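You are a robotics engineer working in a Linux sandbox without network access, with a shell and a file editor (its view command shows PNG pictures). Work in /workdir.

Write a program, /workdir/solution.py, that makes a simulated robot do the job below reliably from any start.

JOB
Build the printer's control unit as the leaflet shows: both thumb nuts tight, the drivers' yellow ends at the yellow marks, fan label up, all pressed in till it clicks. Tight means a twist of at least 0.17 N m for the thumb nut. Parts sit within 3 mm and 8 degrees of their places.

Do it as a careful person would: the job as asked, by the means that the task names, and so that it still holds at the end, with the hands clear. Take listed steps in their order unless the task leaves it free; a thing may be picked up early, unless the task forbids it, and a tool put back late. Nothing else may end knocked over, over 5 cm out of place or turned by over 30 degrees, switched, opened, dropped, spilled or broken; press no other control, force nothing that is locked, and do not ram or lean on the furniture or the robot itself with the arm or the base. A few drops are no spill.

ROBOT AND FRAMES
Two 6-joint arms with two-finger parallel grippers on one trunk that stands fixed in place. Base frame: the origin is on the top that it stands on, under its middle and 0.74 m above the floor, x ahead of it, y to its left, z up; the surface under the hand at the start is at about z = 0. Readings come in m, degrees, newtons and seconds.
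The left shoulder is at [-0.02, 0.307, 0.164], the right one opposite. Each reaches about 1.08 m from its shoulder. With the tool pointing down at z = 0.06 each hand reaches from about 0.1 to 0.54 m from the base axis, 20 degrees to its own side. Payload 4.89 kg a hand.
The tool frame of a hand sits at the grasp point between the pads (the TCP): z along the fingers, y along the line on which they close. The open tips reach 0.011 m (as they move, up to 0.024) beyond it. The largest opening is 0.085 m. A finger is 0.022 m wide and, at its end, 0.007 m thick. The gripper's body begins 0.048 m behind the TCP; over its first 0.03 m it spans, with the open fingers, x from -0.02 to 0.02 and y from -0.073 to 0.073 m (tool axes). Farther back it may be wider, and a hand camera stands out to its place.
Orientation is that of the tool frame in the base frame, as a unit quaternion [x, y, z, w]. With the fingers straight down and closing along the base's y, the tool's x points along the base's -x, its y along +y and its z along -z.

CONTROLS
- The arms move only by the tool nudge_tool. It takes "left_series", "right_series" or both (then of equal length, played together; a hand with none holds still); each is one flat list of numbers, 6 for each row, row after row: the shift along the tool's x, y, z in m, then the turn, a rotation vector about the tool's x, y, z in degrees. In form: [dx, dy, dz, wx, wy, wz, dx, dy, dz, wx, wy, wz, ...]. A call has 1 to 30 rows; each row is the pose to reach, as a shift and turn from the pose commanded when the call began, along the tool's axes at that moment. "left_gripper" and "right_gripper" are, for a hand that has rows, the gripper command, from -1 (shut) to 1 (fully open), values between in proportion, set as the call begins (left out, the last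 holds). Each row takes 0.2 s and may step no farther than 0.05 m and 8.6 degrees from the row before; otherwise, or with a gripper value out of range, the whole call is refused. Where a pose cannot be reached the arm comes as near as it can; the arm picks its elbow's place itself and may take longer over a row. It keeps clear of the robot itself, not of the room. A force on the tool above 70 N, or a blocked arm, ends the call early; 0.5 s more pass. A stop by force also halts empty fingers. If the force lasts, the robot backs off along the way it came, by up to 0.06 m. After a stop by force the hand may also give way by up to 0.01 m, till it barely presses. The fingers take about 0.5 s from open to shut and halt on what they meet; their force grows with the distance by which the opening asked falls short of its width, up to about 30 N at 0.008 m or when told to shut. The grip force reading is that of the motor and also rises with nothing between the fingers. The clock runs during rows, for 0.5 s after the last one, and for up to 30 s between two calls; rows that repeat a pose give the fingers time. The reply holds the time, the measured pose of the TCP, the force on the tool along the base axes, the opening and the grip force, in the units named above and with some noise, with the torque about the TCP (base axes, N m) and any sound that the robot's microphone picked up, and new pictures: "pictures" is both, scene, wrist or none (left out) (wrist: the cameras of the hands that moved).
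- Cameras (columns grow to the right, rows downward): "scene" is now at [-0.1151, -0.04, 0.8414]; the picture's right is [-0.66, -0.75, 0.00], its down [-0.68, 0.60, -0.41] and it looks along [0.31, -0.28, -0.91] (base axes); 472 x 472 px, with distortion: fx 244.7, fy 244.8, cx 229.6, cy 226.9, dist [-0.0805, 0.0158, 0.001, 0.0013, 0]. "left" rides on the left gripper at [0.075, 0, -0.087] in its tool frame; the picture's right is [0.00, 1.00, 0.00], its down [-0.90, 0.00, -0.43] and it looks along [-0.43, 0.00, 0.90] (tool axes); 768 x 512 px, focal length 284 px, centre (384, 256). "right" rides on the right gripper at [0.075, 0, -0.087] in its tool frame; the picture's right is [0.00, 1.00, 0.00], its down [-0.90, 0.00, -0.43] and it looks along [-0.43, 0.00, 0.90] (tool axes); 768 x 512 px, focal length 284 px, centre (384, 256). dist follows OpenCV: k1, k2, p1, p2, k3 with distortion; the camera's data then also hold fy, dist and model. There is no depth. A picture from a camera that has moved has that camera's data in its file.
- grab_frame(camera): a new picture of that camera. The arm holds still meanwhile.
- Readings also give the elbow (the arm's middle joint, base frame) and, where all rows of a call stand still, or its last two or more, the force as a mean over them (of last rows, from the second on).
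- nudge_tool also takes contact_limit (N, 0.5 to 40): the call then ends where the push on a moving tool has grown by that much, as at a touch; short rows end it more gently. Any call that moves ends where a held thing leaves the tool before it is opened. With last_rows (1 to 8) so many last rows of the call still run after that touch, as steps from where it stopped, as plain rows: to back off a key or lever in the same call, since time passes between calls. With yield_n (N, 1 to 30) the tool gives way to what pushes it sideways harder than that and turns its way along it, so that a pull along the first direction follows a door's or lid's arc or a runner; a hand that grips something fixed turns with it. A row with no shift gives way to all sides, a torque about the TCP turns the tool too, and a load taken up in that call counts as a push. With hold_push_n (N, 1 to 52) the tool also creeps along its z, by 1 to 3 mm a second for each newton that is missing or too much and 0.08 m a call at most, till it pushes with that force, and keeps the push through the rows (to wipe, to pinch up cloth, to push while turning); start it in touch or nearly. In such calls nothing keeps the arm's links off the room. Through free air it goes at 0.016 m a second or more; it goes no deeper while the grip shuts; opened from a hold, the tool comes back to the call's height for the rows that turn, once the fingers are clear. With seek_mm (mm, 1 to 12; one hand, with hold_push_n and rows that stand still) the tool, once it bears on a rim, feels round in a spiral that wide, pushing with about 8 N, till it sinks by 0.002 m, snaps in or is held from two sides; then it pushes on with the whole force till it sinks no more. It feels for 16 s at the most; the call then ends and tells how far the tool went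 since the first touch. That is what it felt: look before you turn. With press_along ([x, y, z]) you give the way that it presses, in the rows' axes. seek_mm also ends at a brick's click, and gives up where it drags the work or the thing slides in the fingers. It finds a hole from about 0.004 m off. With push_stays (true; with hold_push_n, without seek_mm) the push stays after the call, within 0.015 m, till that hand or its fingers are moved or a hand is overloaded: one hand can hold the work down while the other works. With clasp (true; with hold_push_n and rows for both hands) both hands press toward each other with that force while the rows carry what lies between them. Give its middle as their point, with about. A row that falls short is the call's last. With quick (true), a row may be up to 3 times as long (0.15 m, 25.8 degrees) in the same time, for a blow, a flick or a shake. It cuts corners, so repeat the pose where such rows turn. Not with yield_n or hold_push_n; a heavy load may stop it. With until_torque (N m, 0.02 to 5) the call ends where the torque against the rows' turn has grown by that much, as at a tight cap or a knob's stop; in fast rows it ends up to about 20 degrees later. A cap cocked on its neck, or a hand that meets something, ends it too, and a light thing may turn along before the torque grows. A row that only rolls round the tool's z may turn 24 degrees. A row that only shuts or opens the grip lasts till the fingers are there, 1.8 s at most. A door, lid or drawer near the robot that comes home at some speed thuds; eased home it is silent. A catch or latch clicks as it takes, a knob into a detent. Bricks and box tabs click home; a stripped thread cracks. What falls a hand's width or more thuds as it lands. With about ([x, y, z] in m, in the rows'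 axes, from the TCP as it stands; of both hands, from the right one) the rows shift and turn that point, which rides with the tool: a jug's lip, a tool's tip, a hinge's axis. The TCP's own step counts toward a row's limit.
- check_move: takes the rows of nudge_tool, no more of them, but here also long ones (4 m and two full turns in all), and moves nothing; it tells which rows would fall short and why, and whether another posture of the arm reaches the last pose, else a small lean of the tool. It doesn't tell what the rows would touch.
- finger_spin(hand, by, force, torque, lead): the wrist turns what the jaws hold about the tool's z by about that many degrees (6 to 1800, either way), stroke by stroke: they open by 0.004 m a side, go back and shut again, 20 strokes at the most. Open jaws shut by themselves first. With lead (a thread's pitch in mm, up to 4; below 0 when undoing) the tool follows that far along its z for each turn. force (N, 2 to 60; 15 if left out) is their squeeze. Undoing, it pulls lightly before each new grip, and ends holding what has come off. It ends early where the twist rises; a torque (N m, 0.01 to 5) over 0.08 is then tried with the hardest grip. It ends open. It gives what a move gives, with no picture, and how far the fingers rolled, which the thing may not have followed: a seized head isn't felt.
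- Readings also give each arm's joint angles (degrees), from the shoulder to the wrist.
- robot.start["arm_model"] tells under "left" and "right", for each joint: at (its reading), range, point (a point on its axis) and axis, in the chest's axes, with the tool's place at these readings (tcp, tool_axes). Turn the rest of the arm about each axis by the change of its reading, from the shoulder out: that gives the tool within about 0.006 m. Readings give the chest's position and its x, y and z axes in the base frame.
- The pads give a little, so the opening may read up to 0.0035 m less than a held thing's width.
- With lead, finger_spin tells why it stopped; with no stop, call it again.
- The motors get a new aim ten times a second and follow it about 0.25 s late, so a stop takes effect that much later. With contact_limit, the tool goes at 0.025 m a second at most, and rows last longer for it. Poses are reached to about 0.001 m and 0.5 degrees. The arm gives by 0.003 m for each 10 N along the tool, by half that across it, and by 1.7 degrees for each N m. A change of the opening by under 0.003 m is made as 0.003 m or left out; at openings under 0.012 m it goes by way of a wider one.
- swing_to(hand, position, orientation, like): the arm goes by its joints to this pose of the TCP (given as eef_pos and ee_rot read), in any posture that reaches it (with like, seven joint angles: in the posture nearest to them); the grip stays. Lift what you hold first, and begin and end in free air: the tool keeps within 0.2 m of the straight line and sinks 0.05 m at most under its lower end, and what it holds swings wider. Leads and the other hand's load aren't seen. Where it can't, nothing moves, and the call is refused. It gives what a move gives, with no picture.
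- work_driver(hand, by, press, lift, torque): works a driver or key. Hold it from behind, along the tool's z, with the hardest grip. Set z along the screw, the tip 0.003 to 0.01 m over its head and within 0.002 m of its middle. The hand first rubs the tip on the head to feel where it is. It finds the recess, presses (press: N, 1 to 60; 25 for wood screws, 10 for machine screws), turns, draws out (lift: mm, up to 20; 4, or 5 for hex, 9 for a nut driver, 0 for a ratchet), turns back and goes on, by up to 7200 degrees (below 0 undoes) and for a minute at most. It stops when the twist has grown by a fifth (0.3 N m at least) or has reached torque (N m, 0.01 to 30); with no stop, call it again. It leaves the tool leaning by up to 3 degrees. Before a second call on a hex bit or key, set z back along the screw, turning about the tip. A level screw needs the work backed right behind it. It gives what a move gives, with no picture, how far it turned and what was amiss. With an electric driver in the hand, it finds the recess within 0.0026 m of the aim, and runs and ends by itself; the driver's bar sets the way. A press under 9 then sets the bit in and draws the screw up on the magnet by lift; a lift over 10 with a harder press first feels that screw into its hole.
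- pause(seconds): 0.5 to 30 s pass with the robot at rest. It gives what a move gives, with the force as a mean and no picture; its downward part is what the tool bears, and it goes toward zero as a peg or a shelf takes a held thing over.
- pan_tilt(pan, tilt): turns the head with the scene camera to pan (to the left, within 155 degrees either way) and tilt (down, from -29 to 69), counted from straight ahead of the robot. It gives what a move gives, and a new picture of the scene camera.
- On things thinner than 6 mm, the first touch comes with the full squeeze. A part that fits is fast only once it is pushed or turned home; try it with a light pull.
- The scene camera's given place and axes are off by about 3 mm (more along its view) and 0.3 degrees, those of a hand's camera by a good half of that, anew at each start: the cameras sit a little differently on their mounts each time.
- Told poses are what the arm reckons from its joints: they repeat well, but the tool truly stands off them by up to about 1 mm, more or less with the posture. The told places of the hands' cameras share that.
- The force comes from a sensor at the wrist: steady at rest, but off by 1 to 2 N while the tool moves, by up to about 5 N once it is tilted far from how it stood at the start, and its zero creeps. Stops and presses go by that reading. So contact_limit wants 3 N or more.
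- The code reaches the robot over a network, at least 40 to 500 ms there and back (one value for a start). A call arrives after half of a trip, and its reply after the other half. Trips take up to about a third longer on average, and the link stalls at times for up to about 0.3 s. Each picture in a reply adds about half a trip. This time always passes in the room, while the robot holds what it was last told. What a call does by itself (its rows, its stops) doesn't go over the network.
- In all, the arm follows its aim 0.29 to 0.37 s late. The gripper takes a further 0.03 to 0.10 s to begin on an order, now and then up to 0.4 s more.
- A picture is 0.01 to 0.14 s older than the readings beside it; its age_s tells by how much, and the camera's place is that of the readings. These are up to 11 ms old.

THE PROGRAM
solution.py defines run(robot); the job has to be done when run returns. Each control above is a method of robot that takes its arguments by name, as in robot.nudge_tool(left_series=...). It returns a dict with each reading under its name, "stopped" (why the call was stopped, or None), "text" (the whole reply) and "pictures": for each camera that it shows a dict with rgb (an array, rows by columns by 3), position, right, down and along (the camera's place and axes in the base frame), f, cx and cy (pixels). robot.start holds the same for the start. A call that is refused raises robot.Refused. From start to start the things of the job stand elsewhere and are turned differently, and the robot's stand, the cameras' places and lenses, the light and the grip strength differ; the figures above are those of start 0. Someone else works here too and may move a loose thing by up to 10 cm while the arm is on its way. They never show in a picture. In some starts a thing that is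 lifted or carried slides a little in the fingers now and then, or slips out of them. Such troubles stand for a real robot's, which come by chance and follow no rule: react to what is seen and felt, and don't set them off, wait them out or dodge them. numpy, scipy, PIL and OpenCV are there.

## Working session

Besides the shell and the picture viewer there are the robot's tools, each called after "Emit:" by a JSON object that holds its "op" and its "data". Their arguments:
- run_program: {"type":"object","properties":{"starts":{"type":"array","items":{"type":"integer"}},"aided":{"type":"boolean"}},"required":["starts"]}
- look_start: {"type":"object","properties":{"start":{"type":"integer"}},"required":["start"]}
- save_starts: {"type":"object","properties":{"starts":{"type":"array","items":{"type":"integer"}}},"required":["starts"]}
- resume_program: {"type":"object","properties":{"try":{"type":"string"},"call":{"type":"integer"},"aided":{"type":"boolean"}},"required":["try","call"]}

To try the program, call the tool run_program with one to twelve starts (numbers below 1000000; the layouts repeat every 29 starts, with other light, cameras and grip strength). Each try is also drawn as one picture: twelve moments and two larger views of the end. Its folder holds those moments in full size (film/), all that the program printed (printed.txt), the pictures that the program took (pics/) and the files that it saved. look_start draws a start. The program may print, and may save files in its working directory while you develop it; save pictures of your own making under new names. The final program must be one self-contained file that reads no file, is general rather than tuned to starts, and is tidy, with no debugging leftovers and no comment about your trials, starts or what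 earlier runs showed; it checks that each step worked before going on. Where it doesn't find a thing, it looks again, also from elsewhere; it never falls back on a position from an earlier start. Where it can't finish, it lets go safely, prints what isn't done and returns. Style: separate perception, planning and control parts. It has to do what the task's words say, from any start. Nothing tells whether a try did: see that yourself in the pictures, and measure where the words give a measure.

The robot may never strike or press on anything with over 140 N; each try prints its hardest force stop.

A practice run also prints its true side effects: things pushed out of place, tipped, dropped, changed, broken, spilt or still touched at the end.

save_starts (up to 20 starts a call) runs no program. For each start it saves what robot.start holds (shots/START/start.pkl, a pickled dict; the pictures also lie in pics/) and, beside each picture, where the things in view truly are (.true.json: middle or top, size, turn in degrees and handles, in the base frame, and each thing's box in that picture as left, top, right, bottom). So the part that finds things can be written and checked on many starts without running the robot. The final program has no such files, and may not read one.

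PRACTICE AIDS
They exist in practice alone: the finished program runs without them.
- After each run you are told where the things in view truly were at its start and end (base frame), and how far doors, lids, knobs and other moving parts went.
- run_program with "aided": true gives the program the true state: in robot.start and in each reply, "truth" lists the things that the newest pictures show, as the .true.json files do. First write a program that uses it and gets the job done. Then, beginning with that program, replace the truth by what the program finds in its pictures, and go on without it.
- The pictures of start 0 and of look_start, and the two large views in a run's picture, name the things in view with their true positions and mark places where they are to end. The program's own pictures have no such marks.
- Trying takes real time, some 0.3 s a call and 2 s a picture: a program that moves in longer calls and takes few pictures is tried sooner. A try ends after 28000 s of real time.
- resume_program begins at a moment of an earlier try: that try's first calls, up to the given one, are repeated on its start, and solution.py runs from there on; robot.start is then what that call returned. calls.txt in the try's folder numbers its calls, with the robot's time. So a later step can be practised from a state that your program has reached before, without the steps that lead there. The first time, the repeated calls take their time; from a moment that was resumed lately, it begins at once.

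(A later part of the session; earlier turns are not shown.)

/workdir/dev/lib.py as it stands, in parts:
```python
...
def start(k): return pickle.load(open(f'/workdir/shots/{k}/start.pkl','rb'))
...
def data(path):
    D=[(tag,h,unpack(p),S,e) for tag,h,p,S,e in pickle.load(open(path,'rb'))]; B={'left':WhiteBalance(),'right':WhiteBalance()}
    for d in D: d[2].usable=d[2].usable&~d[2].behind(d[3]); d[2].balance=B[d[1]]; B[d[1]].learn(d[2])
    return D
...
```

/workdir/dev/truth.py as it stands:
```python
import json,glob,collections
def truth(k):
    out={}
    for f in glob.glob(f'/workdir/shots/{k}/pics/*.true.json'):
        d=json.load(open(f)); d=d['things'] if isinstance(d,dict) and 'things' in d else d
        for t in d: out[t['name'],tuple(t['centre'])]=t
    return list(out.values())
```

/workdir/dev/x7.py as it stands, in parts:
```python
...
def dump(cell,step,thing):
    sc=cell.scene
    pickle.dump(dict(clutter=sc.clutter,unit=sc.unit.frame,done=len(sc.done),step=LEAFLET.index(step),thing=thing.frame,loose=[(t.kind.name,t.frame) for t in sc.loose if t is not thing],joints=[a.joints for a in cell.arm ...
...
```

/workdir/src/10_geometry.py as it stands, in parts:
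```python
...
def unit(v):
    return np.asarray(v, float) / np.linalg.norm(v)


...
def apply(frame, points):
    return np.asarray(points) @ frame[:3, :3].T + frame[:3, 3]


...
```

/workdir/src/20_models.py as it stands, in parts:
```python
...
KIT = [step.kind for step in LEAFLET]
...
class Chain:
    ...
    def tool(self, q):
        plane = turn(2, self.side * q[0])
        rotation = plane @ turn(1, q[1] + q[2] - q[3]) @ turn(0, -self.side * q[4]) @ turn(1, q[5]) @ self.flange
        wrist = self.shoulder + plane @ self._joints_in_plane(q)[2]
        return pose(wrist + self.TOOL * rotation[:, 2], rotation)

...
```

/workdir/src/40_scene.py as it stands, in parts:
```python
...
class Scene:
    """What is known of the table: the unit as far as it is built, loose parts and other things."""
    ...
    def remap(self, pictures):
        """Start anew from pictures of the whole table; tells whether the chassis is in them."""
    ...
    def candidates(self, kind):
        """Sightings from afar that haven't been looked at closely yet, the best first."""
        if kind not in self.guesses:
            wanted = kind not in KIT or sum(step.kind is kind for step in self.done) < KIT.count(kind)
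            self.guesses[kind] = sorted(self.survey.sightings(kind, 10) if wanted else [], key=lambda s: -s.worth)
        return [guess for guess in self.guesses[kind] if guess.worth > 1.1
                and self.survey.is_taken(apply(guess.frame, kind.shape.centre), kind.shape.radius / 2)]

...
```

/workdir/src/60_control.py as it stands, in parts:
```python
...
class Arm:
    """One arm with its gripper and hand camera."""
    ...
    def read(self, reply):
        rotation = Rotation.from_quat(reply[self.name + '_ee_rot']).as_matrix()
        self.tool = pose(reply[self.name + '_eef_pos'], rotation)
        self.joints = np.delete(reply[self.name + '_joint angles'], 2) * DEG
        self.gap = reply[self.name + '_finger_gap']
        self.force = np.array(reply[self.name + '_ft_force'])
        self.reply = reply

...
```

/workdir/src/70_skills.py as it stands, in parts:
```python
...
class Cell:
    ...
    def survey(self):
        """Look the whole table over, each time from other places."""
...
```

Emit:
{"op": "run_program", "data": {"starts": [5,11,12,13,14,15,16,17,18,19], "aided": true}}

```text
start 5: the program ran to its end; ended at 34 s after 11 calls; force stops 0; side effects: none; picture: runs/012_start5/film.png
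truly, at the start (base frame, m): controller chassis middle [0.273, -0.094, 0.02], turned -90.0 degrees; control board middle [0.131, 0.222, 0.014], turned -104.0 degrees; stepper driver middle [0.129, -0.262, 0.007], turned 3.0 degrees; stepper driver middle [0.16, -0.204, 0.007], turned 148.0 degrees; terminal block middle [0.12, -0.14, 0.007], turned 32.0 degrees; terminal block middle [0.404, -0.253, 0.007], turned -175.0 degrees; blade fuse middle [0.33, 0.247, 0.003], turned -95.0 degrees; relay middle [0.143, 0.043, 0.008], turned 72.0 degrees; radio module middle [0.445, 0.242, 0.009], turned 131.0 degrees; thumb nut middle [0.39, -0.063, 0.009], turned -42.0 degrees; thumb nut middle [0.432, 0.034, 0.009], turned -109.0 degrees; fan bridge middle [0.401, -0.366, 0.026], turned -50.0 degrees; board fan middle [0.428, -0.148, 0.008], turned -69.0 degrees; control unit leaflet middle [0.596, -0.168, 0.133], turned -90.0 degrees; fuse stand middle [0.353, 0.131, 0.006], turned -90.0 degrees
truly, at the end (base frame, m): controller chassis middle [0.273, -0.094, 0.02], turned -90.0 degrees; control board middle [0.131, 0.222, 0.014], turned -104.0 degrees; stepper driver middle [0.129, -0.262, 0.007], turned 3.0 degrees; stepper driver middle [0.16, -0.204, 0.007], turned 148.0 degrees; stepper driver middle [0.188, -0.39, 0.007], turned 94.0 degrees; stepper driver middle [0.282, -0.306, 0.007], turned 136.0 degrees; stepper driver middle [0.228, -0.347, 0.007], turned -170.0 degrees; terminal block middle [0.177, -0.296, 0.007], turned 18.0 degrees; terminal block middle [0.12, -0.14, 0.007], turned 32.0 degrees; terminal block middle [0.404, -0.253, 0.007], turned -175.0 degrees; blade fuse middle [0.33, 0.247, 0.003], turned -95.0 degrees; relay middle [0.143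, 0.043, 0.008], turned 72.0 degrees; radio module middle [0.445, 0.242, 0.009], turned 131.0 degrees; thumb nut middle [0.39, -0.063, 0.009], turned -42.0 degrees; thumb nut middle [0.432, 0.034, 0.009], turned -109.0 degrees; fan bridge middle [0.401, -0.366, 0.026], turned -50.0 degrees

start 11: the program ran to its end; ended at 32 s after 11 calls; force stops 0; side effects: none; picture: runs/012_start11/film.png
truly, at the start (base frame, m): controller chassis middle [0.195, -0.107, 0.02], turned 96.0 degrees; control board middle [0.17, 0.259, 0.014], turned 159.0 degrees; stepper driver middle [0.201, -0.356, 0.007], turned -37.0 degrees; stepper driver middle [0.242, -0.309, 0.007], turned 173.0 degrees; stepper driver middle [0.192, -0.448, 0.007], turned 154.0 degrees; stepper driver middle [0.274, -0.397, 0.012], turned -122.0 degrees; stepper driver middle [0.258, -0.352, 0.007], turned 30.0 degrees; terminal block middle [0.408, -0.037, 0.007], turned -84.0 degrees; terminal block middle [0.357, -0.413, 0.007], turned 66.0 degrees; terminal block middle [0.482, -0.162, 0.007], turned 153.0 degrees; blade fuse middle [0.527, 0.196, 0.003], turned -89.0 degrees; blade fuse middle [0.291, -0.302, 0.003], turned 57.0 degrees; relay middle [0.481, 0.188, 0.008], turned 62.0 degrees; radio module middle [0.341, 0.002, 0.009], turned -109.0 degrees; thumb nut middle [0.455, -0.019, 0.009], turned 69.0 degrees; thumb nut middle [0.478, 0.094, 0.009], turned -133.0 degrees
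truly, at the end (base frame, m): controller chassis middle [0.195, -0.107, 0.02], turned 96.0 degrees; control board middle [0.17, 0.259, 0.014], turned 159.0 degrees; stepper driver middle [0.201, -0.356, 0.007], turned -37.0 degrees; stepper driver middle [0.242, -0.309, 0.007], turned 173.0 degrees; stepper driver middle [0.258, -0.352, 0.007], turned 30.0 degrees; terminal block middle [0.408, -0.037, 0.007], turned -84.0 degrees; terminal block middle [0.357, -0.413, 0.007], turned 66.0 degrees; terminal block middle [0.482, -0.162, 0.007], turned 153.0 degrees; blade fuse middle [0.527, 0.196, 0.003], turned -89.0 degrees; relay middle [0.481, 0.188, 0.008], turned 62.0 degrees; radio module middle [0.341, 0.002, 0.009], turned -109.0 degrees; thumb nut middle [0.455, -0.019, 0.009], turned 69.0 degrees; thumb nut middle [0.478, 0.094, 0.009], turned -133.0 degrees; fan bridge middle [0.424, -0.426, 0.026], turned -179.0 degrees; board fan middle [0.493, -0.258, 0.008], turned 121.0 degrees; planet gear middle [0.353, 0.386, 0.01], turned -68.0 degrees

start 12: the program ran to its end; ended at 33 s after 11 calls; force stops 0; side effects: none; picture: runs/012_start12/film.png
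truly, at the start (base frame, m): controller chassis middle [0.32, -0.446, 0.02], turned -93.0 degrees; control board middle [0.19, -0.178, 0.014], turned -157.0 degrees; stepper driver middle [0.141, -0.563, 0.007], turned -141.0 degrees; stepper driver middle [0.174, -0.611, 0.007], turned 156.0 degrees; stepper driver middle [0.089, -0.746, 0.007], turned -36.0 degrees; stepper driver middle [0.374, -0.636, 0.007], turned -176.0 degrees; stepper driver middle [0.208, -0.721, 0.007], turned -95.0 degrees; terminal block middle [0.255, -0.777, 0.007], turned 52.0 degrees; terminal block middle [0.381, -0.683, 0.007], turned 52.0 degrees; terminal block middle [0.25, -0.693, 0.007], turned -54.0 degrees; blade fuse middle [0.391, -0.027, 0.003], turned -65.0 degrees; blade fuse middle [0.372, -0.118, 0.003], turned 53.0 degrees; relay middle [0.46, -0.049, 0.008], turned -162.0 degrees; radio module middle [0.435, -0.117, 0.009], turned -138.0 degrees; thumb nut middle [0.465, -0.446, 0.009], turned -74.0 degrees; thumb nut middle [0.507, -0.267, 0.009], turned 107.0 degrees
truly, at the end (base frame, m): controller chassis middle [0.32, -0.446, 0.02], turned -93.0 degrees; control board middle [0.19, -0.178, 0.014], turned -157.0 degrees; stepper driver middle [0.141, -0.563, 0.007], turned -141.0 degrees; stepper driver middle [0.174, -0.611, 0.007], turned 156.0 degrees; stepper driver middle [0.089, -0.746, 0.007], turned -36.0 degrees; stepper driver middle [0.374, -0.636, 0.007], turned -176.0 degrees; stepper driver middle [0.208, -0.721, 0.007], turned -95.0 degrees; terminal block middle [0.255, -0.777, 0.007], turned 52.0 degrees; terminal block middle [0.381, -0.683, 0.007], turned 52.0 degrees; terminal block middle [0.25, -0.693, 0.007], turned -54.0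 degrees; blade fuse middle [0.391, -0.027, 0.003], turned -65.0 degrees; blade fuse middle [0.372, -0.118, 0.003], turned 53.0 degrees; relay middle [0.46, -0.049, 0.008], turned -162.0 degrees; radio module middle [0.435, -0.117, 0.009], turned -138.0 degrees; thumb nut middle [0.465, -0.446, 0.009], turned -74.0 degrees; thumb nut middle [0.507, -0.267, 0.009], turned 107.0 degrees

start 13: the program ran to its end; ended at 36 s after 11 calls; force stops 0; side effects: none; picture: runs/012_start13/film.png
truly, at the start (base frame, m): controller chassis middle [0.257, -0.09, 0.02], turned -89.0 degrees; control board middle [0.288, 0.181, 0.014], turned -97.0 degrees; stepper driver middle [0.268, -0.301, 0.007], turned -67.0 degrees; stepper driver middle [0.202, -0.342, 0.012], turned -85.0 degrees; stepper driver middle [0.209, -0.293, 0.007], turned 72.0 degrees; stepper driver middle [0.43, -0.325, 0.007], turned 171.0 degrees; stepper driver middle [0.328, -0.279, 0.007], turned -94.0 degrees; terminal block middle [0.335, -0.413, 0.007], turned 133.0 degrees; terminal block middle [0.39, -0.34, 0.007], turned 89.0 degrees; terminal block middle [0.432, -0.003, 0.007], turned -3.0 degrees; blade fuse middle [0.383, 0.206, 0.003], turned 91.0 degrees; blade fuse middle [0.364, -0.014, 0.003], turned 60.0 degrees; relay middle [0.282, 0.372, 0.008], turned 131.0 degrees; radio module middle [0.42, -0.115, 0.009], turned 32.0 degrees; thumb nut middle [0.514, 0.03, 0.009], turned 116.0 degrees; thumb nut middle [0.416, 0.052, 0.009], turned -44.0 degrees
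truly, at the end (base frame, m): controller chassis middle [0.257, -0.09, 0.02], turned -89.0 degrees; control board middle [0.288, 0.181, 0.014], turned -97.0 degrees; stepper driver middle [0.268, -0.301, 0.007], turned -67.0 degrees; stepper driver middle [0.202, -0.342, 0.012], turned -85.0 degrees; stepper driver middle [0.209, -0.293, 0.007], turned 72.0 degrees; stepper driver middle [0.43, -0.325, 0.007], turned 171.0 degrees; stepper driver middle [0.328, -0.279, 0.007], turned -94.0 degrees; terminal block middle [0.335, -0.413, 0.007], turned 133.0 degrees; terminal block middle [0.39, -0.34, 0.007], turned 89.0 degrees; terminal block middle [0.432, -0.003, 0.007], turned -3.0 degrees; blade fuse middle [0.383, 0.206, 0.003], turned 91.0 degrees; blade fuse middle [0.364, -0.014, 0.003], turned 60.0 degrees; relay middle [0.282, 0.372, 0.008], turned 131.0 degrees; radio module middle [0.42, -0.115, 0.009], turned 32.0 degrees; thumb nut middle [0.514, 0.03, 0.009], turned 116.0 degrees; thumb nut middle [0.416, 0.052, 0.009], turned -44.0 degrees

start 14: the program ran to its end; ended at 33 s after 12 calls; force stops 0; side effects: none; picture: runs/012_start14/film.png
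truly, at the start (base frame, m): controller chassis middle [0.323, -0.444, 0.02], turned -90.0 degrees; control board middle [0.23, -0.177, 0.014], turned 128.0 degrees; stepper driver middle [0.181, -0.631, 0.007], turned -1.0 degrees; stepper driver middle [0.287, -0.638, 0.007], turned 3.0 degrees; stepper driver middle [0.152, -0.698, 0.007], turned 87.0 degrees; stepper driver middle [0.385, -0.669, 0.007], turned 82.0 degrees; stepper driver middle [0.258, -0.749, 0.012], turned -62.0 degrees; terminal block middle [0.521, -0.73, 0.007], turned -149.0 degrees; terminal block middle [0.238, -0.691, 0.007], turned 27.0 degrees; blade fuse middle [0.499, -0.18, 0.003], turned 98.0 degrees; blade fuse middle [0.526, -0.132, 0.003], turned -66.0 degrees; relay middle [0.445, -0.102, 0.008], turned 28.0 degrees; radio module middle [0.505, -0.358, 0.009], turned 92.0 degrees; thumb nut middle [0.504, -0.405, 0.009], turned -136.0 degrees; thumb nut middle [0.484, -0.273, 0.009], turned 152.0 degrees; fan bridge middle [0.454, -0.654, 0.032], turned 3.0 degrees
truly, at the end (base frame, m): controller chassis middle [0.323, -0.444, 0.02], turned -90.0 degrees; control board middle [0.23, -0.177, 0.014], turned 128.0 degrees; stepper driver middle [0.181, -0.631, 0.007], turned -1.0 degrees; stepper driver middle [0.287, -0.638, 0.007], turned 3.0 degrees; stepper driver middle [0.152, -0.698, 0.007], turned 87.0 degrees; stepper driver middle [0.385, -0.669, 0.007], turned 82.0 degrees; stepper driver middle [0.258, -0.749, 0.012], turned -62.0 degrees; terminal block middle [0.521, -0.73, 0.007], turned -149.0 degrees; terminal block middle [0.568, -0.696, 0.007], turned -12.0 degrees; terminal block middle [0.238, -0.691, 0.007], turned 27.0 degrees; blade fuse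 middle [0.499, -0.18, 0.003], turned 98.0 degrees; blade fuse middle [0.526, -0.132, 0.003], turned -66.0 degrees; relay middle [0.445, -0.102, 0.008], turned 28.0 degrees; radio module middle [0.505, -0.358, 0.009], turned 92.0 degrees; thumb nut middle [0.504, -0.405, 0.009], turned -136.0 degrees; thumb nut middle [0.484, -0.273, 0.009], turned 152.0 degrees

start 15: the program ran to its end; ended at 33 s after 11 calls; force stops 0; side effects: none; picture: runs/012_start15/film.png
truly, at the start (base frame, m): controller chassis middle [0.245, -0.143, 0.02], turned -54.0 degrees; control board middle [0.241, 0.212, 0.014], turned -70.0 degrees; stepper driver middle [0.285, -0.366, 0.007], turned -176.0 degrees; stepper driver middle [0.21, -0.365, 0.007], turned 24.0 degrees; stepper driver middle [0.267, -0.486, 0.007], turned -132.0 degrees; stepper driver middle [0.357, -0.341, 0.007], turned 56.0 degrees; stepper driver middle [0.407, -0.361, 0.007], turned -123.0 degrees; terminal block middle [0.329, -0.442, 0.007], turned -170.0 degrees; terminal block middle [0.495, -0.458, 0.007], turned -122.0 degrees; terminal block middle [0.56, -0.43, 0.007], turned 95.0 degrees; blade fuse middle [0.461, -0.031, 0.003], turned -79.0 degrees; blade fuse middle [0.515, 0.064, 0.003], turned 165.0 degrees; relay middle [0.454, 0.243, 0.008], turned 22.0 degrees; radio module middle [0.552, 0.139, 0.009], turned 69.0 degrees; thumb nut middle [0.439, -0.128, 0.009], turned 18.0 degrees; thumb nut middle [0.442, 0.016, 0.009], turned 98.0 degrees
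truly, at the end (base frame, m): controller chassis middle [0.245, -0.143, 0.02], turned -54.0 degrees; control board middle [0.241, 0.212, 0.014], turned -70.0 degrees; stepper driver middle [0.21, -0.365, 0.007], turned 24.0 degrees; blade fuse middle [0.461, -0.031, 0.003], turned -79.0 degrees; blade fuse middle [0.515, 0.064, 0.003], turned 165.0 degrees; relay middle [0.454, 0.243, 0.008], turned 22.0 degrees; radio module middle [0.552, 0.139, 0.009], turned 69.0 degrees; thumb nut middle [0.439, -0.128, 0.009], turned 18.0 degrees; thumb nut middle [0.442, 0.016, 0.009], turned 98.0 degrees; fan bridge middle [0.468, -0.349, 0.032], turned 0.0 degrees; board fan middle [0.501, -0.211, 0.008], turned 47.0 degrees; planet gear middle [0.353, 0.386, 0.01], turned -68.0 degrees; orange t-shirt middle [0.205, -0.795, 0.022], its own corners (two of the hem, then the upper outer ends) [[0.155, -0.818, 0.003], [0.209, -0.789, 0.002], [0.238, -0.857, 0.001], [0.161, -0.68, 0.002]], the middle of its top edge [0.251, -0.76, 0.002], 22% lying open; bronze bush middle [0.28, 0.375, 0.01], turned -90.0 degrees; planet gear middle [0.361, 0.456, 0.01], turned -79.0 degrees; bronze bush middle [0.274, 0.423, 0.01], turned -90.0 degrees

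start 16: the program ran to its end; ended at 32 s after 11 calls; force stops 0; side effects: none; picture: runs/012_start16/film.png
truly, at the start (base frame, m): controller chassis middle [0.271, -0.111, 0.02], turned -90.0 degrees; control board middle [0.082, 0.188, 0.014], turned 82.0 degrees; stepper driver middle [0.315, -0.377, 0.007], turned 57.0 degrees; stepper driver middle [0.079, -0.274, 0.007], turned -175.0 degrees; terminal block middle [0.076, -0.151, 0.007], turned -128.0 degrees; terminal block middle [0.314, -0.3, 0.007], turned -114.0 degrees; blade fuse middle [0.403, -0.16, 0.003], turned 122.0 degrees; relay middle [0.558, 0.277, 0.008], turned 117.0 degrees; radio module middle [0.403, 0.334, 0.009], turned 49.0 degrees; thumb nut middle [0.41, -0.109, 0.009], turned -95.0 degrees; thumb nut middle [0.411, -0.046, 0.009], turned 170.0 degrees; fan bridge middle [0.47, -0.372, 0.026], turned -24.0 degrees; board fan middle [0.407, -0.222, 0.008], turned -12.0 degrees; control unit leaflet middle [0.592, -0.064, 0.133], turned -90.0 degrees; fuse stand middle [0.353, 0.131, 0.006], turned -90.0 degrees
truly, at the end (base frame, m): controller chassis middle [0.271, -0.111, 0.02], turned -90.0 degrees; control board middle [0.082, 0.188, 0.014], turned 82.0 degrees; stepper driver middle [0.079, -0.274, 0.007], turned -175.0 degrees; stepper driver middle [0.258, -0.366, 0.007], turned -117.0 degrees; terminal block middle [0.076, -0.151, 0.007], turned -128.0 degrees; blade fuse middle [0.181, 0.094, 0.003], turned 34.0 degrees; blade fuse middle [0.403, -0.16, 0.003], turned 122.0 degrees; relay middle [0.558, 0.277, 0.008], turned 117.0 degrees; radio module middle [0.403, 0.334, 0.009], turned 49.0 degrees; thumb nut middle [0.41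, -0.109, 0.009], turned -95.0 degrees; thumb nut middle [0.411, -0.046, 0.009], turned 170.0 degrees; fan bridge middle [0.47, -0.372, 0.026], turned -24.0 degrees; board fan middle [0.407, -0.222, 0.008], turned -12.0 degrees; pin cap middle [0.378, 0.446, 0.006], turned 90.0 degrees; planet gear middle [0.303, 0.436, 0.01], turned -68.0 degrees; pin cap middle [0.378, 0.506, 0.006], turned 90.0 degrees

start 17: the program ran to its end; ended at 33 s after 11 calls; force stops 0; side effects: none; picture: runs/012_start17/film.png
truly, at the start (base frame, m): controller chassis middle [0.256, -0.099, 0.02], turned -90.0 degrees; control board middle [0.165, 0.183, 0.014], turned -59.0 degrees; stepper driver middle [0.117, -0.254, 0.007], turned 113.0 degrees; stepper driver middle [0.141, -0.311, 0.007], turned 41.0 degrees; stepper driver middle [0.051, -0.26, 0.007], turned -79.0 degrees; stepper driver middle [0.252, -0.33, 0.007], turned -128.0 degrees; terminal block middle [0.346, -0.42, 0.007], turned -30.0 degrees; terminal block middle [0.458, -0.415, 0.007], turned 175.0 degrees; terminal block middle [0.492, -0.269, 0.007], turned -154.0 degrees; blade fuse middle [0.282, 0.246, 0.003], turned 1.0 degrees; relay middle [0.426, 0.172, 0.008], turned 10.0 degrees; radio module middle [0.359, 0.267, 0.009], turned 12.0 degrees; thumb nut middle [0.372, -0.044, 0.009], turned 127.0 degrees; thumb nut middle [0.421, 0.069, 0.009], turned -34.0 degrees; fan bridge middle [0.372, -0.325, 0.026], turned -83.0 degrees; board fan middle [0.403, -0.231, 0.008], turned 121.0 degrees
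truly, at the end (base frame, m): controller chassis middle [0.256, -0.099, 0.02], turned -90.0 degrees; control board middle [0.165, 0.183, 0.014], turned -59.0 degrees; stepper driver middle [0.117, -0.254, 0.007], turned 113.0 degrees; stepper driver middle [0.141, -0.311, 0.007], turned 41.0 degrees; stepper driver middle [0.051, -0.26, 0.007], turned -79.0 degrees; stepper driver middle [0.197, -0.319, 0.007], turned 148.0 degrees; stepper driver middle [0.252, -0.33, 0.007], turned -128.0 degrees; terminal block middle [0.346, -0.42, 0.007], turned -30.0 degrees; terminal block middle [0.458, -0.415, 0.007], turned 175.0 degrees; terminal block middle [0.492, -0.269, 0.007], turned -154.0 degrees; blade fuse middle [0.282, 0.246, 0.003], turned 1.0 degrees; relay middle [0.426, 0.172, 0.008], turned 10.0 degrees; radio module middle [0.359, 0.267, 0.009], turned 12.0 degrees; thumb nut middle [0.372, -0.044, 0.009], turned 127.0 degrees; thumb nut middle [0.421, 0.069, 0.009], turned -34.0 degrees; fan bridge middle [0.372, -0.325, 0.026], turned -83.0 degrees

start 18: the program ran to its end; ended at 32 s after 11 calls; force stops 0; side effects: none; picture: runs/012_start18/film.png
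truly, at the start (base frame, m): controller chassis middle [0.323, -0.094, 0.02], turned -90.0 degrees; control board middle [0.182, 0.209, 0.014], turned -101.0 degrees; stepper driver middle [0.218, -0.205, 0.007], turned 138.0 degrees; stepper driver middle [0.331, -0.456, 0.007], turned 39.0 degrees; stepper driver middle [0.267, -0.304, 0.007], turned -148.0 degrees; stepper driver middle [0.221, -0.29, 0.007], turned -33.0 degrees; terminal block middle [0.398, -0.313, 0.007], turned 33.0 degrees; terminal block middle [0.409, -0.387, 0.007], turned -153.0 degrees; terminal block middle [0.344, -0.378, 0.007], turned -91.0 degrees; blade fuse middle [0.5, 0.058, 0.003], turned -94.0 degrees; blade fuse middle [0.33, 0.258, 0.003], turned -2.0 degrees; relay middle [0.434, 0.368, 0.008], turned -174.0 degrees; radio module middle [0.233, 0.358, 0.009], turned -59.0 degrees; thumb nut middle [0.474, 0.008, 0.009], turned -97.0 degrees; thumb nut middle [0.441, -0.045, 0.009], turned -10.0 degrees; fan bridge middle [0.521, -0.354, 0.026], turned -114.0 degrees
truly, at the end (base frame, m): controller chassis middle [0.323, -0.094, 0.02], turned -90.0 degrees; control board middle [0.182, 0.209, 0.014], turned -101.0 degrees; stepper driver middle [0.218, -0.205, 0.007], turned 138.0 degrees; stepper driver middle [0.235, -0.351, 0.007], turned -158.0 degrees; stepper driver middle [0.267, -0.304, 0.007], turned -148.0 degrees; stepper driver middle [0.221, -0.29, 0.007], turned -33.0 degrees; terminal block middle [0.409, -0.387, 0.007], turned -153.0 degrees; terminal block middle [0.344, -0.378, 0.007], turned -91.0 degrees; blade fuse middle [0.5, 0.058, 0.003], turned -94.0 degrees; blade fuse middle [0.33, 0.258, 0.003], turned -2.0 degrees; relay middle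 [0.434, 0.368, 0.008], turned -174.0 degrees; radio module middle [0.233, 0.358, 0.009], turned -59.0 degrees; thumb nut middle [0.474, 0.008, 0.009], turned -97.0 degrees; thumb nut middle [0.441, -0.045, 0.009], turned -10.0 degrees; fan bridge middle [0.521, -0.354, 0.026], turned -114.0 degrees; board fan middle [0.446, -0.229, 0.008], turned -21.0 degrees

start 19: the program ran to its end; ended at 34 s after 11 calls; force stops 0; side effects: none; picture: runs/012_start19/film.png
truly, at the start (base frame, m): controller chassis middle [0.257, -0.586, 0.02], turned -93.0 degrees; control board middle [0.173, -0.197, 0.014], turned -98.0 degrees; stepper driver middle [0.112, -0.813, 0.007], turned 160.0 degrees; stepper driver middle [0.209, -0.878, 0.012], turned -98.0 degrees; stepper driver middle [0.061, -0.8, 0.007], turned -15.0 degrees; stepper driver middle [0.397, -0.748, 0.007], turned -76.0 degrees; stepper driver middle [0.302, -0.839, 0.007], turned -63.0 degrees; terminal block middle [0.105, -0.6, 0.007], turned 87.0 degrees; terminal block middle [0.371, -0.861, 0.007], turned -135.0 degrees; terminal block middle [0.428, -0.666, 0.007], turned 109.0 degrees; blade fuse middle [0.128, -0.51, 0.003], turned -62.0 degrees; radio module middle [0.381, -0.241, 0.009], turned -145.0 degrees; thumb nut middle [0.423, -0.518, 0.009], turned -53.0 degrees; thumb nut middle [0.427, -0.462, 0.009], turned 115.0 degrees; fan bridge middle [0.503, -0.845, 0.026], turned -43.0 degrees; board fan middle [0.396, -0.589, 0.008], turned 150.0 degrees
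truly, at the end (base frame, m): controller chassis middle [0.257, -0.586, 0.02], turned -93.0 degrees; control board middle [0.173, -0.197, 0.014], turned -98.0 degrees; stepper driver middle [0.112, -0.813, 0.007], turned 160.0 degrees; stepper driver middle [0.209, -0.878, 0.012], turned -98.0 degrees; stepper driver middle [0.061, -0.8, 0.007], turned -15.0 degrees; stepper driver middle [0.397, -0.748, 0.007], turned -76.0 degrees; stepper driver middle [0.302, -0.839, 0.007], turned -63.0 degrees; terminal block middle [0.105, -0.6, 0.007], turned 87.0 degrees; terminal block middle [0.371, -0.861, 0.007], turned -135.0 degrees; terminal block middle [0.428, -0.666, 0.007], turned 109.0 degrees; relay middle [0.307, -0.169, 0.008], turned 99.0 degrees; radio module middle [0.381, -0.241, 0.009], turned -145.0 degrees; fan bridge middle [0.503, -0.845, 0.026], turned -43.0 degrees; board fan middle [0.396, -0.589, 0.008], turned 150.0 degrees; winder base middle [0.268, 0.211, 0.041], turned -90.0 degrees; spool winder leaflet middle [0.592, 0.211, 0.133], turned -90.0 degrees
```

Emit:
{"op": "run_program", "data": {"starts": [20,21,22,23,24,25,26,27,28], "aided": true}}

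```text
start 20: the program ran to its end; ended at 31 s after 11 calls; force stops 0; side effects: none; picture: runs/013_start20/film.png
truly, at the start (base frame, m): controller chassis middle [0.259, -0.101, 0.02], turned -75.0 degrees; control board middle [0.172, 0.207, 0.014], turned 125.0 degrees; stepper driver middle [0.291, -0.324, 0.012], turned -80.0 degrees; stepper driver middle [0.116, -0.25, 0.007], turned 177.0 degrees; stepper driver middle [0.34, -0.375, 0.007], turned -61.0 degrees; stepper driver middle [0.317, -0.434, 0.007], turned -164.0 degrees; terminal block middle [0.398, -0.331, 0.007], turned 80.0 degrees; terminal block middle [0.472, -0.42, 0.007], turned 39.0 degrees; terminal block middle [0.454, -0.231, 0.007], turned -134.0 degrees; blade fuse middle [0.43, -0.275, 0.003], turned -51.0 degrees; blade fuse middle [0.367, 0.265, 0.003], turned -158.0 degrees; relay middle [0.452, 0.214, 0.008], turned 68.0 degrees; radio module middle [0.484, 0.114, 0.009], turned 127.0 degrees; thumb nut middle [0.513, -0.064, 0.009], turned 132.0 degrees; thumb nut middle [0.435, 0.021, 0.009], turned 178.0 degrees; fan bridge middle [0.557, -0.375, 0.026], turned 1.0 degrees
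truly, at the end (base frame, m): controller chassis middle [0.259, -0.101, 0.02], turned -75.0 degrees; control board middle [0.172, 0.207, 0.014], turned 125.0 degrees; stepper driver middle [0.116, -0.25, 0.007], turned 177.0 degrees; stepper driver middle [0.184, -0.345, 0.007], turned 104.0 degrees; terminal block middle [0.454, -0.231, 0.007], turned -134.0 degrees; blade fuse middle [0.367, 0.265, 0.003], turned -158.0 degrees; relay middle [0.452, 0.214, 0.008], turned 68.0 degrees; radio module middle [0.484, 0.114, 0.009], turned 127.0 degrees; thumb nut middle [0.513, -0.064, 0.009], turned 132.0 degrees; thumb nut middle [0.435, 0.021, 0.009], turned 178.0 degrees; fan bridge middle [0.557, -0.375, 0.026], turned 1.0 degrees; board fan middle [0.43, -0.116, 0.008], turned -137.0 degrees; planet gear middle [0.353, 0.436, 0.01], turned -68.0 degrees; bronze bush middle [0.28, 0.425, 0.01], turned -90.0 degrees; orange t-shirt middle [0.205, -0.745, 0.022], its own corners (two of the hem, then the upper outer ends) [[0.155, -0.768, 0.003], [0.209, -0.739, 0.002], [0.238, -0.807, 0.001], [0.161, -0.63, 0.002]], the middle of its top edge [0.25, -0.71, 0.002], 22% lying open; planet gear middle [0.361, 0.506, 0.01], turned -79.0 degrees

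start 21: the program ran to its end; ended at 34 s after 11 calls; force stops 0; side effects: none; picture: runs/013_start21/film.png
truly, at the start (base frame, m): controller chassis middle [0.323, -0.144, 0.02], turned -90.0 degrees; control board middle [0.225, 0.201, 0.014], turned -60.0 degrees; stepper driver middle [0.33, -0.336, 0.007], turned 87.0 degrees; stepper driver middle [0.228, -0.379, 0.007], turned -176.0 degrees; stepper driver middle [0.237, -0.444, 0.007], turned 57.0 degrees; stepper driver middle [0.301, -0.384, 0.007], turned -13.0 degrees; stepper driver middle [0.294, -0.506, 0.007], turned 20.0 degrees; terminal block middle [0.198, -0.088, 0.007], turned 12.0 degrees; terminal block middle [0.173, -0.346, 0.007], turned -169.0 degrees; terminal block middle [0.534, -0.381, 0.007], turned -80.0 degrees; blade fuse middle [0.425, 0.23, 0.003], turned 95.0 degrees; relay middle [0.491, -0.063, 0.008], turned 21.0 degrees; radio module middle [0.466, 0.108, 0.009], turned -156.0 degrees; thumb nut middle [0.487, -0.132, 0.009], turned 43.0 degrees; thumb nut middle [0.443, -0.023, 0.009], turned 61.0 degrees; fan bridge middle [0.429, -0.388, 0.026], turned 156.0 degrees
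truly, at the end (base frame, m): controller chassis middle [0.323, -0.144, 0.02], turned -90.0 degrees; control board middle [0.225, 0.201, 0.014], turned -60.0 degrees; stepper driver middle [0.33, -0.336, 0.007], turned 87.0 degrees; stepper driver middle [0.228, -0.379, 0.007], turned -176.0 degrees; stepper driver middle [0.301, -0.384, 0.007], turned -13.0 degrees; terminal block middle [0.198, -0.088, 0.007], turned 12.0 degrees; terminal block middle [0.173, -0.346, 0.007], turned -169.0 degrees; terminal block middle [0.534, -0.381, 0.007], turned -80.0 degrees; blade fuse middle [0.353, 0.245, 0.003], turned 111.0 degrees; blade fuse middle [0.425, 0.23, 0.003], turned 95.0 degrees; relay middle [0.491, -0.063, 0.008], turned 21.0 degrees; radio module middle [0.466, 0.108, 0.009], turned -156.0 degrees; thumb nut middle [0.487, -0.132, 0.009], turned 43.0 degrees; thumb nut middle [0.443, -0.023, 0.009], turned 61.0 degrees; fan bridge middle [0.429, -0.388, 0.026], turned 156.0 degrees; board fan middle [0.454, -0.253, 0.008], turned 129.0 degrees

start 22: the program ran to its end; ended at 34 s after 11 calls; force stops 0; side effects: none; picture: runs/013_start22/film.png
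truly, at the start (base frame, m): controller chassis middle [0.241, -0.362, 0.02], turned -90.0 degrees; control board middle [0.062, -0.131, 0.014], turned -175.0 degrees; stepper driver middle [0.21, -0.601, 0.007], turned 93.0 degrees; stepper driver middle [0.287, -0.605, 0.007], turned 91.0 degrees; stepper driver middle [0.263, -0.741, 0.007], turned -31.0 degrees; terminal block middle [0.407, -0.326, 0.007], turned -78.0 degrees; terminal block middle [0.435, -0.598, 0.007], turned 51.0 degrees; terminal block middle [0.354, -0.422, 0.007], turned -162.0 degrees; blade fuse middle [0.426, -0.07, 0.003], turned -178.0 degrees; relay middle [0.313, -0.081, 0.008], turned 129.0 degrees; radio module middle [0.389, 0.022, 0.009], turned 9.0 degrees; thumb nut middle [0.459, -0.335, 0.009], turned 2.0 degrees; thumb nut middle [0.413, -0.215, 0.009], turned 97.0 degrees; fan bridge middle [0.409, -0.7, 0.026], turned 118.0 degrees; board fan middle [0.405, -0.493, 0.008], turned 4.0 degrees; orange t-shirt middle [0.155, -1.045, 0.022], its own corners (two of the hem, then the upper outer ends) [[0.105, -1.068, 0.003], [0.159, -1.039, 0.002], [0.188, -1.107, 0.001], [0.111, -0.93, 0.002]], the middle of its top edge [0.201, -1.01, 0.002], 22% lying open
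truly, at the end (base frame, m): controller chassis middle [0.241, -0.362, 0.02], turned -90.0 degrees; control board middle [0.062, -0.131, 0.014], turned -175.0 degrees; stepper driver middle [0.21, -0.601, 0.007], turned 93.0 degrees; stepper driver middle [0.152, -0.636, 0.007], turned -20.0 degrees; stepper driver middle [0.15, -0.763, 0.007], turned -35.0 degrees; stepper driver middle [0.287, -0.605, 0.007], turned 91.0 degrees; stepper driver middle [0.263, -0.741, 0.007], turned -31.0 degrees; terminal block middle [0.435, -0.598, 0.007], turned 51.0 degrees; blade fuse middle [0.426, -0.07, 0.003], turned -178.0 degrees; relay middle [0.313, -0.081, 0.008], turned 129.0 degrees; radio module middle [0.389, 0.022, 0.009], turned 9.0 degrees; fan bridge middle [0.409, -0.7, 0.026], turned 118.0 degrees; board fan middle [0.405, -0.493, 0.008], turned 4.0 degrees; winder base middle [0.268, 0.411, 0.041], turned -90.0 degrees; pin cap middle [0.378, 0.266, 0.006], turned 90.0 degrees; spool winder leaflet middle [0.592, 0.411, 0.133], turned -90.0 degrees

start 23: the program ran to its end; ended at 31 s after 11 calls; force stops 0; side effects: none; picture: runs/013_start23/film.png
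truly, at the start (base frame, m): controller chassis middle [0.307, -0.539, 0.02], turned -93.0 degrees; control board middle [0.235, -0.274, 0.014], turned 16.0 degrees; stepper driver middle [0.174, -0.638, 0.007], turned 22.0 degrees; stepper driver middle [0.117, -0.657, 0.007], turned 63.0 degrees; stepper driver middle [0.121, -0.856, 0.007], turned -150.0 degrees; stepper driver middle [0.264, -0.746, 0.007], turned -77.0 degrees; stepper driver middle [0.376, -0.85, 0.007], turned -19.0 degrees; terminal block middle [0.386, -0.725, 0.007], turned -108.0 degrees; terminal block middle [0.579, -0.79, 0.007], turned -129.0 degrees; terminal block middle [0.315, -0.806, 0.007], turned 168.0 degrees; blade fuse middle [0.438, -0.192, 0.003], turned 64.0 degrees; relay middle [0.351, -0.089, 0.008], turned -70.0 degrees; radio module middle [0.45, -0.397, 0.009], turned -75.0 degrees; thumb nut middle [0.473, -0.558, 0.009], turned -70.0 degrees; thumb nut middle [0.429, -0.504, 0.009], turned 93.0 degrees; fan bridge middle [0.468, -0.749, 0.032], turned 0.0 degrees
truly, at the end (base frame, m): controller chassis middle [0.307, -0.539, 0.02], turned -93.0 degrees; control board middle [0.235, -0.274, 0.014], turned 16.0 degrees; stepper driver middle [0.174, -0.638, 0.007], turned 22.0 degrees; stepper driver middle [0.117, -0.657, 0.007], turned 63.0 degrees; stepper driver middle [0.121, -0.856, 0.007], turned -150.0 degrees; stepper driver middle [0.264, -0.746, 0.007], turned -77.0 degrees; stepper driver middle [0.376, -0.85, 0.007], turned -19.0 degrees; terminal block middle [0.386, -0.725, 0.007], turned -108.0 degrees; terminal block middle [0.579, -0.79, 0.007], turned -129.0 degrees; terminal block middle [0.315, -0.806, 0.007], turned 168.0 degrees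; blade fuse middle [0.438, -0.192, 0.003], turned 64.0 degrees; relay middle [0.351, -0.089, 0.008], turned -70.0 degrees; radio module middle [0.45, -0.397, 0.009], turned -75.0 degrees; thumb nut middle [0.473, -0.558, 0.009], turned -70.0 degrees; fan bridge middle [0.468, -0.749, 0.032], turned 0.0 degrees; board fan middle [0.439, -0.641, 0.008], turned -5.0 degrees

start 24: the program ran to its end; ended at 31 s after 11 calls; force stops 0; side effects: none; picture: runs/013_start24/film.png
truly, at the start (base frame, m): controller chassis middle [0.323, -0.144, 0.02], turned -90.0 degrees; control board middle [0.245, 0.154, 0.014], turned 173.0 degrees; stepper driver middle [0.322, -0.372, 0.007], turned 75.0 degrees; stepper driver middle [0.164, -0.304, 0.007], turned -143.0 degrees; stepper driver middle [0.19, -0.425, 0.007], turned 84.0 degrees; stepper driver middle [0.226, -0.357, 0.007], turned 82.0 degrees; stepper driver middle [0.19, -0.477, 0.007], turned 125.0 degrees; terminal block middle [0.166, -0.201, 0.007], turned 107.0 degrees; terminal block middle [0.375, -0.338, 0.007], turned -65.0 degrees; terminal block middle [0.217, -0.296, 0.007], turned 133.0 degrees; blade fuse middle [0.468, -0.055, 0.003], turned 34.0 degrees; blade fuse middle [0.49, 0.084, 0.003], turned -102.0 degrees; relay middle [0.546, 0.171, 0.008], turned -168.0 degrees; radio module middle [0.26, 0.053, 0.009], turned 50.0 degrees; thumb nut middle [0.447, 0.011, 0.009], turned -170.0 degrees; thumb nut middle [0.448, -0.108, 0.009], turned 151.0 degrees
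truly, at the end (base frame, m): controller chassis middle [0.323, -0.144, 0.02], turned -90.0 degrees; control board middle [0.245, 0.154, 0.014], turned 173.0 degrees; stepper driver middle [0.322, -0.372, 0.007], turned 75.0 degrees; stepper driver middle [0.164, -0.304, 0.007], turned -143.0 degrees; stepper driver middle [0.226, -0.357, 0.007], turned 82.0 degrees; terminal block middle [0.166, -0.201, 0.007], turned 107.0 degrees; terminal block middle [0.217, -0.296, 0.007], turned 133.0 degrees; blade fuse middle [0.468, -0.055, 0.003], turned 34.0 degrees; blade fuse middle [0.49, 0.084, 0.003], turned -102.0 degrees; relay middle [0.546, 0.171, 0.008], turned -168.0 degrees; radio module middle [0.26, 0.053, 0.009], turned 50.0 degrees; thumb nut middle [0.447, 0.011, 0.009], turned -170.0 degrees; thumb nut middle [0.448, -0.108, 0.009], turned 151.0 degrees; fan bridge middle [0.498, -0.431, 0.026], turned -93.0 degrees; board fan middle [0.468, -0.183, 0.008], turned -179.0 degrees; planet gear middle [0.353, 0.386, 0.01], turned -68.0 degrees

start 25: the program ran to its end; ended at 37 s after 11 calls; force stops 0; side effects: none; picture: runs/013_start25/film.png
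truly, at the start (base frame, m): controller chassis middle [0.323, -0.544, 0.02], turned -90.0 degrees; control board middle [0.145, -0.276, 0.014], turned -2.0 degrees; stepper driver middle [0.281, -0.728, 0.012], turned -66.0 degrees; stepper driver middle [0.245, -0.828, 0.007], turned -40.0 degrees; stepper driver middle [0.158, -0.81, 0.007], turned -82.0 degrees; stepper driver middle [0.352, -0.754, 0.012], turned -84.0 degrees; stepper driver middle [0.34, -0.859, 0.007], turned -41.0 degrees; terminal block middle [0.4, -0.858, 0.007], turned -134.0 degrees; terminal block middle [0.101, -0.808, 0.007], turned 166.0 degrees; terminal block middle [0.059, -0.729, 0.007], turned -34.0 degrees; blade fuse middle [0.459, -0.456, 0.003], turned 79.0 degrees; relay middle [0.214, -0.177, 0.008], turned -129.0 degrees; radio module middle [0.482, -0.141, 0.009], turned -73.0 degrees; thumb nut middle [0.509, -0.466, 0.009], turned 35.0 degrees; thumb nut middle [0.517, -0.413, 0.009], turned 168.0 degrees; fan bridge middle [0.195, -0.713, 0.026], turned 10.0 degrees
truly, at the end (base frame, m): controller chassis middle [0.323, -0.544, 0.02], turned -90.0 degrees; control board middle [0.145, -0.276, 0.014], turned -2.0 degrees; stepper driver middle [0.281, -0.728, 0.012], turned -66.0 degrees; stepper driver middle [0.245, -0.828, 0.007], turned -40.0 degrees; stepper driver middle [0.158, -0.81, 0.007], turned -82.0 degrees; stepper driver middle [0.352, -0.754, 0.012], turned -84.0 degrees; stepper driver middle [0.34, -0.859, 0.007], turned -41.0 degrees; terminal block middle [0.4, -0.858, 0.007], turned -134.0 degrees; terminal block middle [0.101, -0.808, 0.007], turned 166.0 degrees; terminal block middle [0.059, -0.729, 0.007], turned -34.0 degrees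; relay middle [0.214, -0.177, 0.008], turned -129.0 degrees; radio module middle [0.482, -0.141, 0.009], turned -73.0 degrees; fan bridge middle [0.195, -0.713, 0.026], turned 10.0 degrees; board fan middle [0.469, -0.594, 0.008], turned -94.0 degrees; winder base middle [0.318, 0.261, 0.041], turned -90.0 degrees; ring gear middle [0.288, 0.436, 0.017], turned -86.0 degrees

start 26: the program ran to its end; ended at 33 s after 11 calls; force stops 0; side effects: none; picture: runs/013_start26/film.png
truly, at the start (base frame, m): controller chassis middle [0.276, -0.361, 0.02], turned -90.0 degrees; control board middle [0.178, -0.095, 0.014], turned -155.0 degrees; stepper driver middle [0.189, -0.537, 0.007], turned 82.0 degrees; stepper driver middle [0.321, -0.547, 0.007], turned 176.0 degrees; stepper driver middle [0.176, -0.7, 0.007], turned 162.0 degrees; stepper driver middle [0.346, -0.664, 0.007], turned -80.0 degrees; stepper driver middle [0.2, -0.631, 0.007], turned 111.0 degrees; terminal block middle [0.439, -0.504, 0.007], turned 94.0 degrees; terminal block middle [0.335, -0.748, 0.007], turned 86.0 degrees; terminal block middle [0.371, -0.594, 0.007], turned -18.0 degrees; blade fuse middle [0.442, -0.59, 0.003], turned 87.0 degrees; blade fuse middle [0.553, -0.007, 0.003], turned 132.0 degrees; relay middle [0.486, -0.29, 0.008], turned -146.0 degrees; radio module middle [0.464, -0.132, 0.009], turned -63.0 degrees; thumb nut middle [0.423, -0.451, 0.009], turned 107.0 degrees; thumb nut middle [0.427, -0.325, 0.009], turned 162.0 degrees
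truly, at the end (base frame, m): controller chassis middle [0.276, -0.361, 0.02], turned -90.0 degrees; control board middle [0.178, -0.095, 0.014], turned -155.0 degrees; stepper driver middle [0.176, -0.7, 0.007], turned 162.0 degrees; stepper driver middle [0.346, -0.664, 0.007], turned -80.0 degrees; stepper driver middle [0.2, -0.631, 0.007], turned 111.0 degrees; terminal block middle [0.335, -0.748, 0.007], turned 86.0 degrees; terminal block middle [0.371, -0.594, 0.007], turned -18.0 degrees; blade fuse middle [0.442, -0.59, 0.003], turned 87.0 degrees; blade fuse middle [0.553, -0.007, 0.003], turned 132.0 degrees; relay middle [0.486, -0.29, 0.008], turned -146.0 degrees; radio module middle [0.464, -0.132, 0.009], turned -63.0 degrees; thumb nut middle [0.423, -0.451, 0.009], turned 107.0 degrees; fan bridge middle [0.6, -0.711, 0.026], turned -117.0 degrees; board fan middle [0.499, -0.384, 0.008], turned -63.0 degrees; winder base middle [0.318, 0.361, 0.041], turned -90.0 degrees; planet gear middle [0.353, 0.226, 0.01], turned -90.0 degrees

start 27: the program ran to its end; ended at 32 s after 11 calls; force stops 0; side effects: none; picture: runs/013_start27/film.png
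truly, at the start (base frame, m): controller chassis middle [0.264, -0.377, 0.02], turned -87.0 degrees; control board middle [0.151, -0.022, 0.014], turned 81.0 degrees; stepper driver middle [0.143, -0.591, 0.007], turned 73.0 degrees; stepper driver middle [0.069, -0.578, 0.007], turned -5.0 degrees; stepper driver middle [0.165, -0.754, 0.007], turned 161.0 degrees; stepper driver middle [0.277, -0.593, 0.007], turned 108.0 degrees; stepper driver middle [0.23, -0.64, 0.007], turned 110.0 degrees; terminal block middle [0.392, -0.629, 0.007], turned 118.0 degrees; terminal block middle [0.08, -0.71, 0.007], turned 85.0 degrees; terminal block middle [0.343, -0.742, 0.007], turned -177.0 degrees; blade fuse middle [0.435, -0.038, 0.003], turned -118.0 degrees; blade fuse middle [0.274, -0.123, 0.003], turned -119.0 degrees; relay middle [0.261, -0.078, 0.008], turned 179.0 degrees; radio module middle [0.042, -0.245, 0.009], turned -11.0 degrees; thumb nut middle [0.384, -0.33, 0.009], turned -104.0 degrees; thumb nut middle [0.454, -0.348, 0.009], turned -113.0 degrees
truly, at the end (base frame, m): controller chassis middle [0.264, -0.377, 0.02], turned -87.0 degrees; control board middle [0.151, -0.022, 0.014], turned 81.0 degrees; stepper driver middle [0.143, -0.591, 0.007], turned 73.0 degrees; stepper driver middle [0.069, -0.578, 0.007], turned -5.0 degrees; stepper driver middle [0.165, -0.754, 0.007], turned 161.0 degrees; stepper driver middle [0.277, -0.593, 0.007], turned 108.0 degrees; stepper driver middle [0.23, -0.64, 0.007], turned 110.0 degrees; terminal block middle [0.392, -0.629, 0.007], turned 118.0 degrees; terminal block middle [0.08, -0.71, 0.007], turned 85.0 degrees; terminal block middle [0.343, -0.742, 0.007], turned -177.0 degrees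; blade fuse middle [0.435, -0.038, 0.003], turned -118.0 degrees; blade fuse middle [0.274, -0.123, 0.003], turned -119.0 degrees; relay middle [0.261, -0.078, 0.008], turned 179.0 degrees; radio module middle [0.042, -0.245, 0.009], turned -11.0 degrees; thumb nut middle [0.384, -0.33, 0.009], turned -104.0 degrees; thumb nut middle [0.454, -0.348, 0.009], turned -113.0 degrees

start 28: the program ran to its end; ended at 34 s after 11 calls; force stops 0; side effects: none; picture: runs/013_start28/film.png
truly, at the start (base frame, m): controller chassis middle [0.219, -0.086, 0.02], turned -90.0 degrees; control board middle [0.136, 0.236, 0.014], turned -85.0 degrees; stepper driver middle [0.084, -0.185, 0.007], turned 42.0 degrees; stepper driver middle [0.089, -0.279, 0.007], turned -112.0 degrees; terminal block middle [0.391, -0.353, 0.007], turned -159.0 degrees; terminal block middle [0.38, -0.312, 0.007], turned -15.0 degrees; terminal block middle [0.317, -0.325, 0.007], turned 111.0 degrees; blade fuse middle [0.474, 0.282, 0.003], turned -61.0 degrees; blade fuse middle [0.448, 0.224, 0.003], turned 14.0 degrees; relay middle [0.514, 0.22, 0.008], turned -60.0 degrees; radio module middle [0.324, 0.256, 0.009], turned 97.0 degrees; thumb nut middle [0.361, 0.0, 0.009], turned -10.0 degrees; thumb nut middle [0.418, 0.019, 0.009], turned -39.0 degrees; fan bridge middle [0.53, -0.399, 0.026], turned -41.0 degrees; board fan middle [0.374, -0.152, 0.008], turned -161.0 degrees; control unit leaflet middle [0.572, -0.063, 0.133], turned -88.0 degrees
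truly, at the end (base frame, m): controller chassis middle [0.219, -0.086, 0.02], turned -90.0 degrees; control board middle [0.136, 0.236, 0.014], turned -85.0 degrees; stepper driver middle [0.084, -0.185, 0.007], turned 42.0 degrees; stepper driver middle [0.089, -0.279, 0.007], turned -112.0 degrees; stepper driver middle [0.235, -0.386, 0.007], turned -173.0 degrees; terminal block middle [0.38, -0.312, 0.007], turned -15.0 degrees; terminal block middle [0.317, -0.325, 0.007], turned 111.0 degrees; blade fuse middle [0.474, 0.282, 0.003], turned -61.0 degrees; blade fuse middle [0.448, 0.224, 0.003], turned 14.0 degrees; relay middle [0.514, 0.22, 0.008], turned -60.0 degrees; radio module middle [0.324, 0.256, 0.009], turned 97.0 degrees; thumb nut middle [0.361, 0.0, 0.009], turned -10.0 degrees; thumb nut middle [0.418, 0.019, 0.009], turned -39.0 degrees; fan bridge middle [0.53, -0.399, 0.026], turned -41.0 degrees; board fan middle [0.374, -0.152, 0.008], turned -161.0 degrees; pin cap middle [0.378, 0.446, 0.006], turned 90.0 degrees
```

```bash
cd /workdir; cat >> dev/lib.py <<'E'
def survey_data(k):
    D=[d for d in data(sorted(glob.glob(f'/workdir/runs/0[01][8923]_start{k}/data.pkl'))[-1]) if d[0]=='survey']; T={}
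    for t in truth(k)+[t for d in D if isinstance(d[4],list) for t in d[4]]: T[t['name'],tuple(t['centre'])]=t
    return [d[2] for d in D],list(T.values())
TRUE_NAME={'board':'control board','thumb nut':'thumb nut','driver':'stepper driver','radio':'radio module','relay':'relay','terminal block':'terminal block','red fuse':'blade fuse','blue fuse':'blade fuse','fan bridge':'fan bridge','fan':'board fan'}
class FakeRobot:
    def __init__(s,k): s.start=start(k); s.Refused=Exception
def fake_arms(k):
    r=FakeRobot(k); a,b=Arm(r,'left'),Arm(r,'right'); a.other,b.other=b,a
    for x in (a,b): x.joints=x.park_joints; x.tool=x.aim=x.chain.tool(x.joints)
    return a,b
E
mkdir -p dev/cache; cat > dev/t44.py <<'E'
exec(open('/workdir/dev/lib.py').read())
for k in map(int,sys.argv[1:]):
    P,T=survey_data(k); t0=time.time(); sc=Scene(); ok=sc.remap(P); t1=time.time()-t0; out=[]; things=[(t.kind.name,t.frame) for t in sc.loose]; falses=[]
    free0=sc.survey.free.copy()
    for kind in dict.fromkeys(KIT):
        if any(t.kind is kind for t in sc.loose): continue
        C=sc.candidates(kind); s=''; n=0
        for c in C:
            ctr=apply(c.frame,kind.shape.centre); near=min(T,key=lambda t:np.linalg.norm(ctr[:2]-t['centre'][:2])); d=np.linalg.norm(ctr[:2]-near['centre'][:2])
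            good=near['name']==TRUE_NAME[kind.name] and d<0.008
            if good and n<KIT.count(kind): n+=1; things.append((kind.name,c.frame)); s+='' if 'F' not in s else f'T{c.worth:.1f} '
            elif n<KIT.count(kind): s+=f'F{c.worth:.1f}({near["name"] if d<0.03 else np.round(ctr[:2],2)}) '
        if s or n<KIT.count(kind): out.append(f'{kind.name} {n}/{KIT.count(kind)} {s}')
    print(k,len(P),ok,[t.kind.name for t in sc.loose],f'{t1:.0f}s {time.time()-t0:.0f}s',' ; '.join(out),flush=True)
    pickle.dump(dict(unit=sc.unit.frame,things=things,free=np.packbits(free0),seen=sc.survey.seen,wall=sc.survey.wall,truth=T),open(f'/workdir/dev/cache/{k}.pkl','wb'))
E
export OMP_NUM_THREADS=1; (python dev/t44.py $(seq 0 14) > /tmp/a.txt 2>&1 &  python dev/t44.py $(seq 15 28) > /tmp/b.txt 2>&1; wait); cat /tmp/a.txt /tmp/b.txt | cut -c1-330
```

```text
Still running in the background as job /tmp/bash_jobs.1000/da9d7b7e0cc1 (pid 4626).
```

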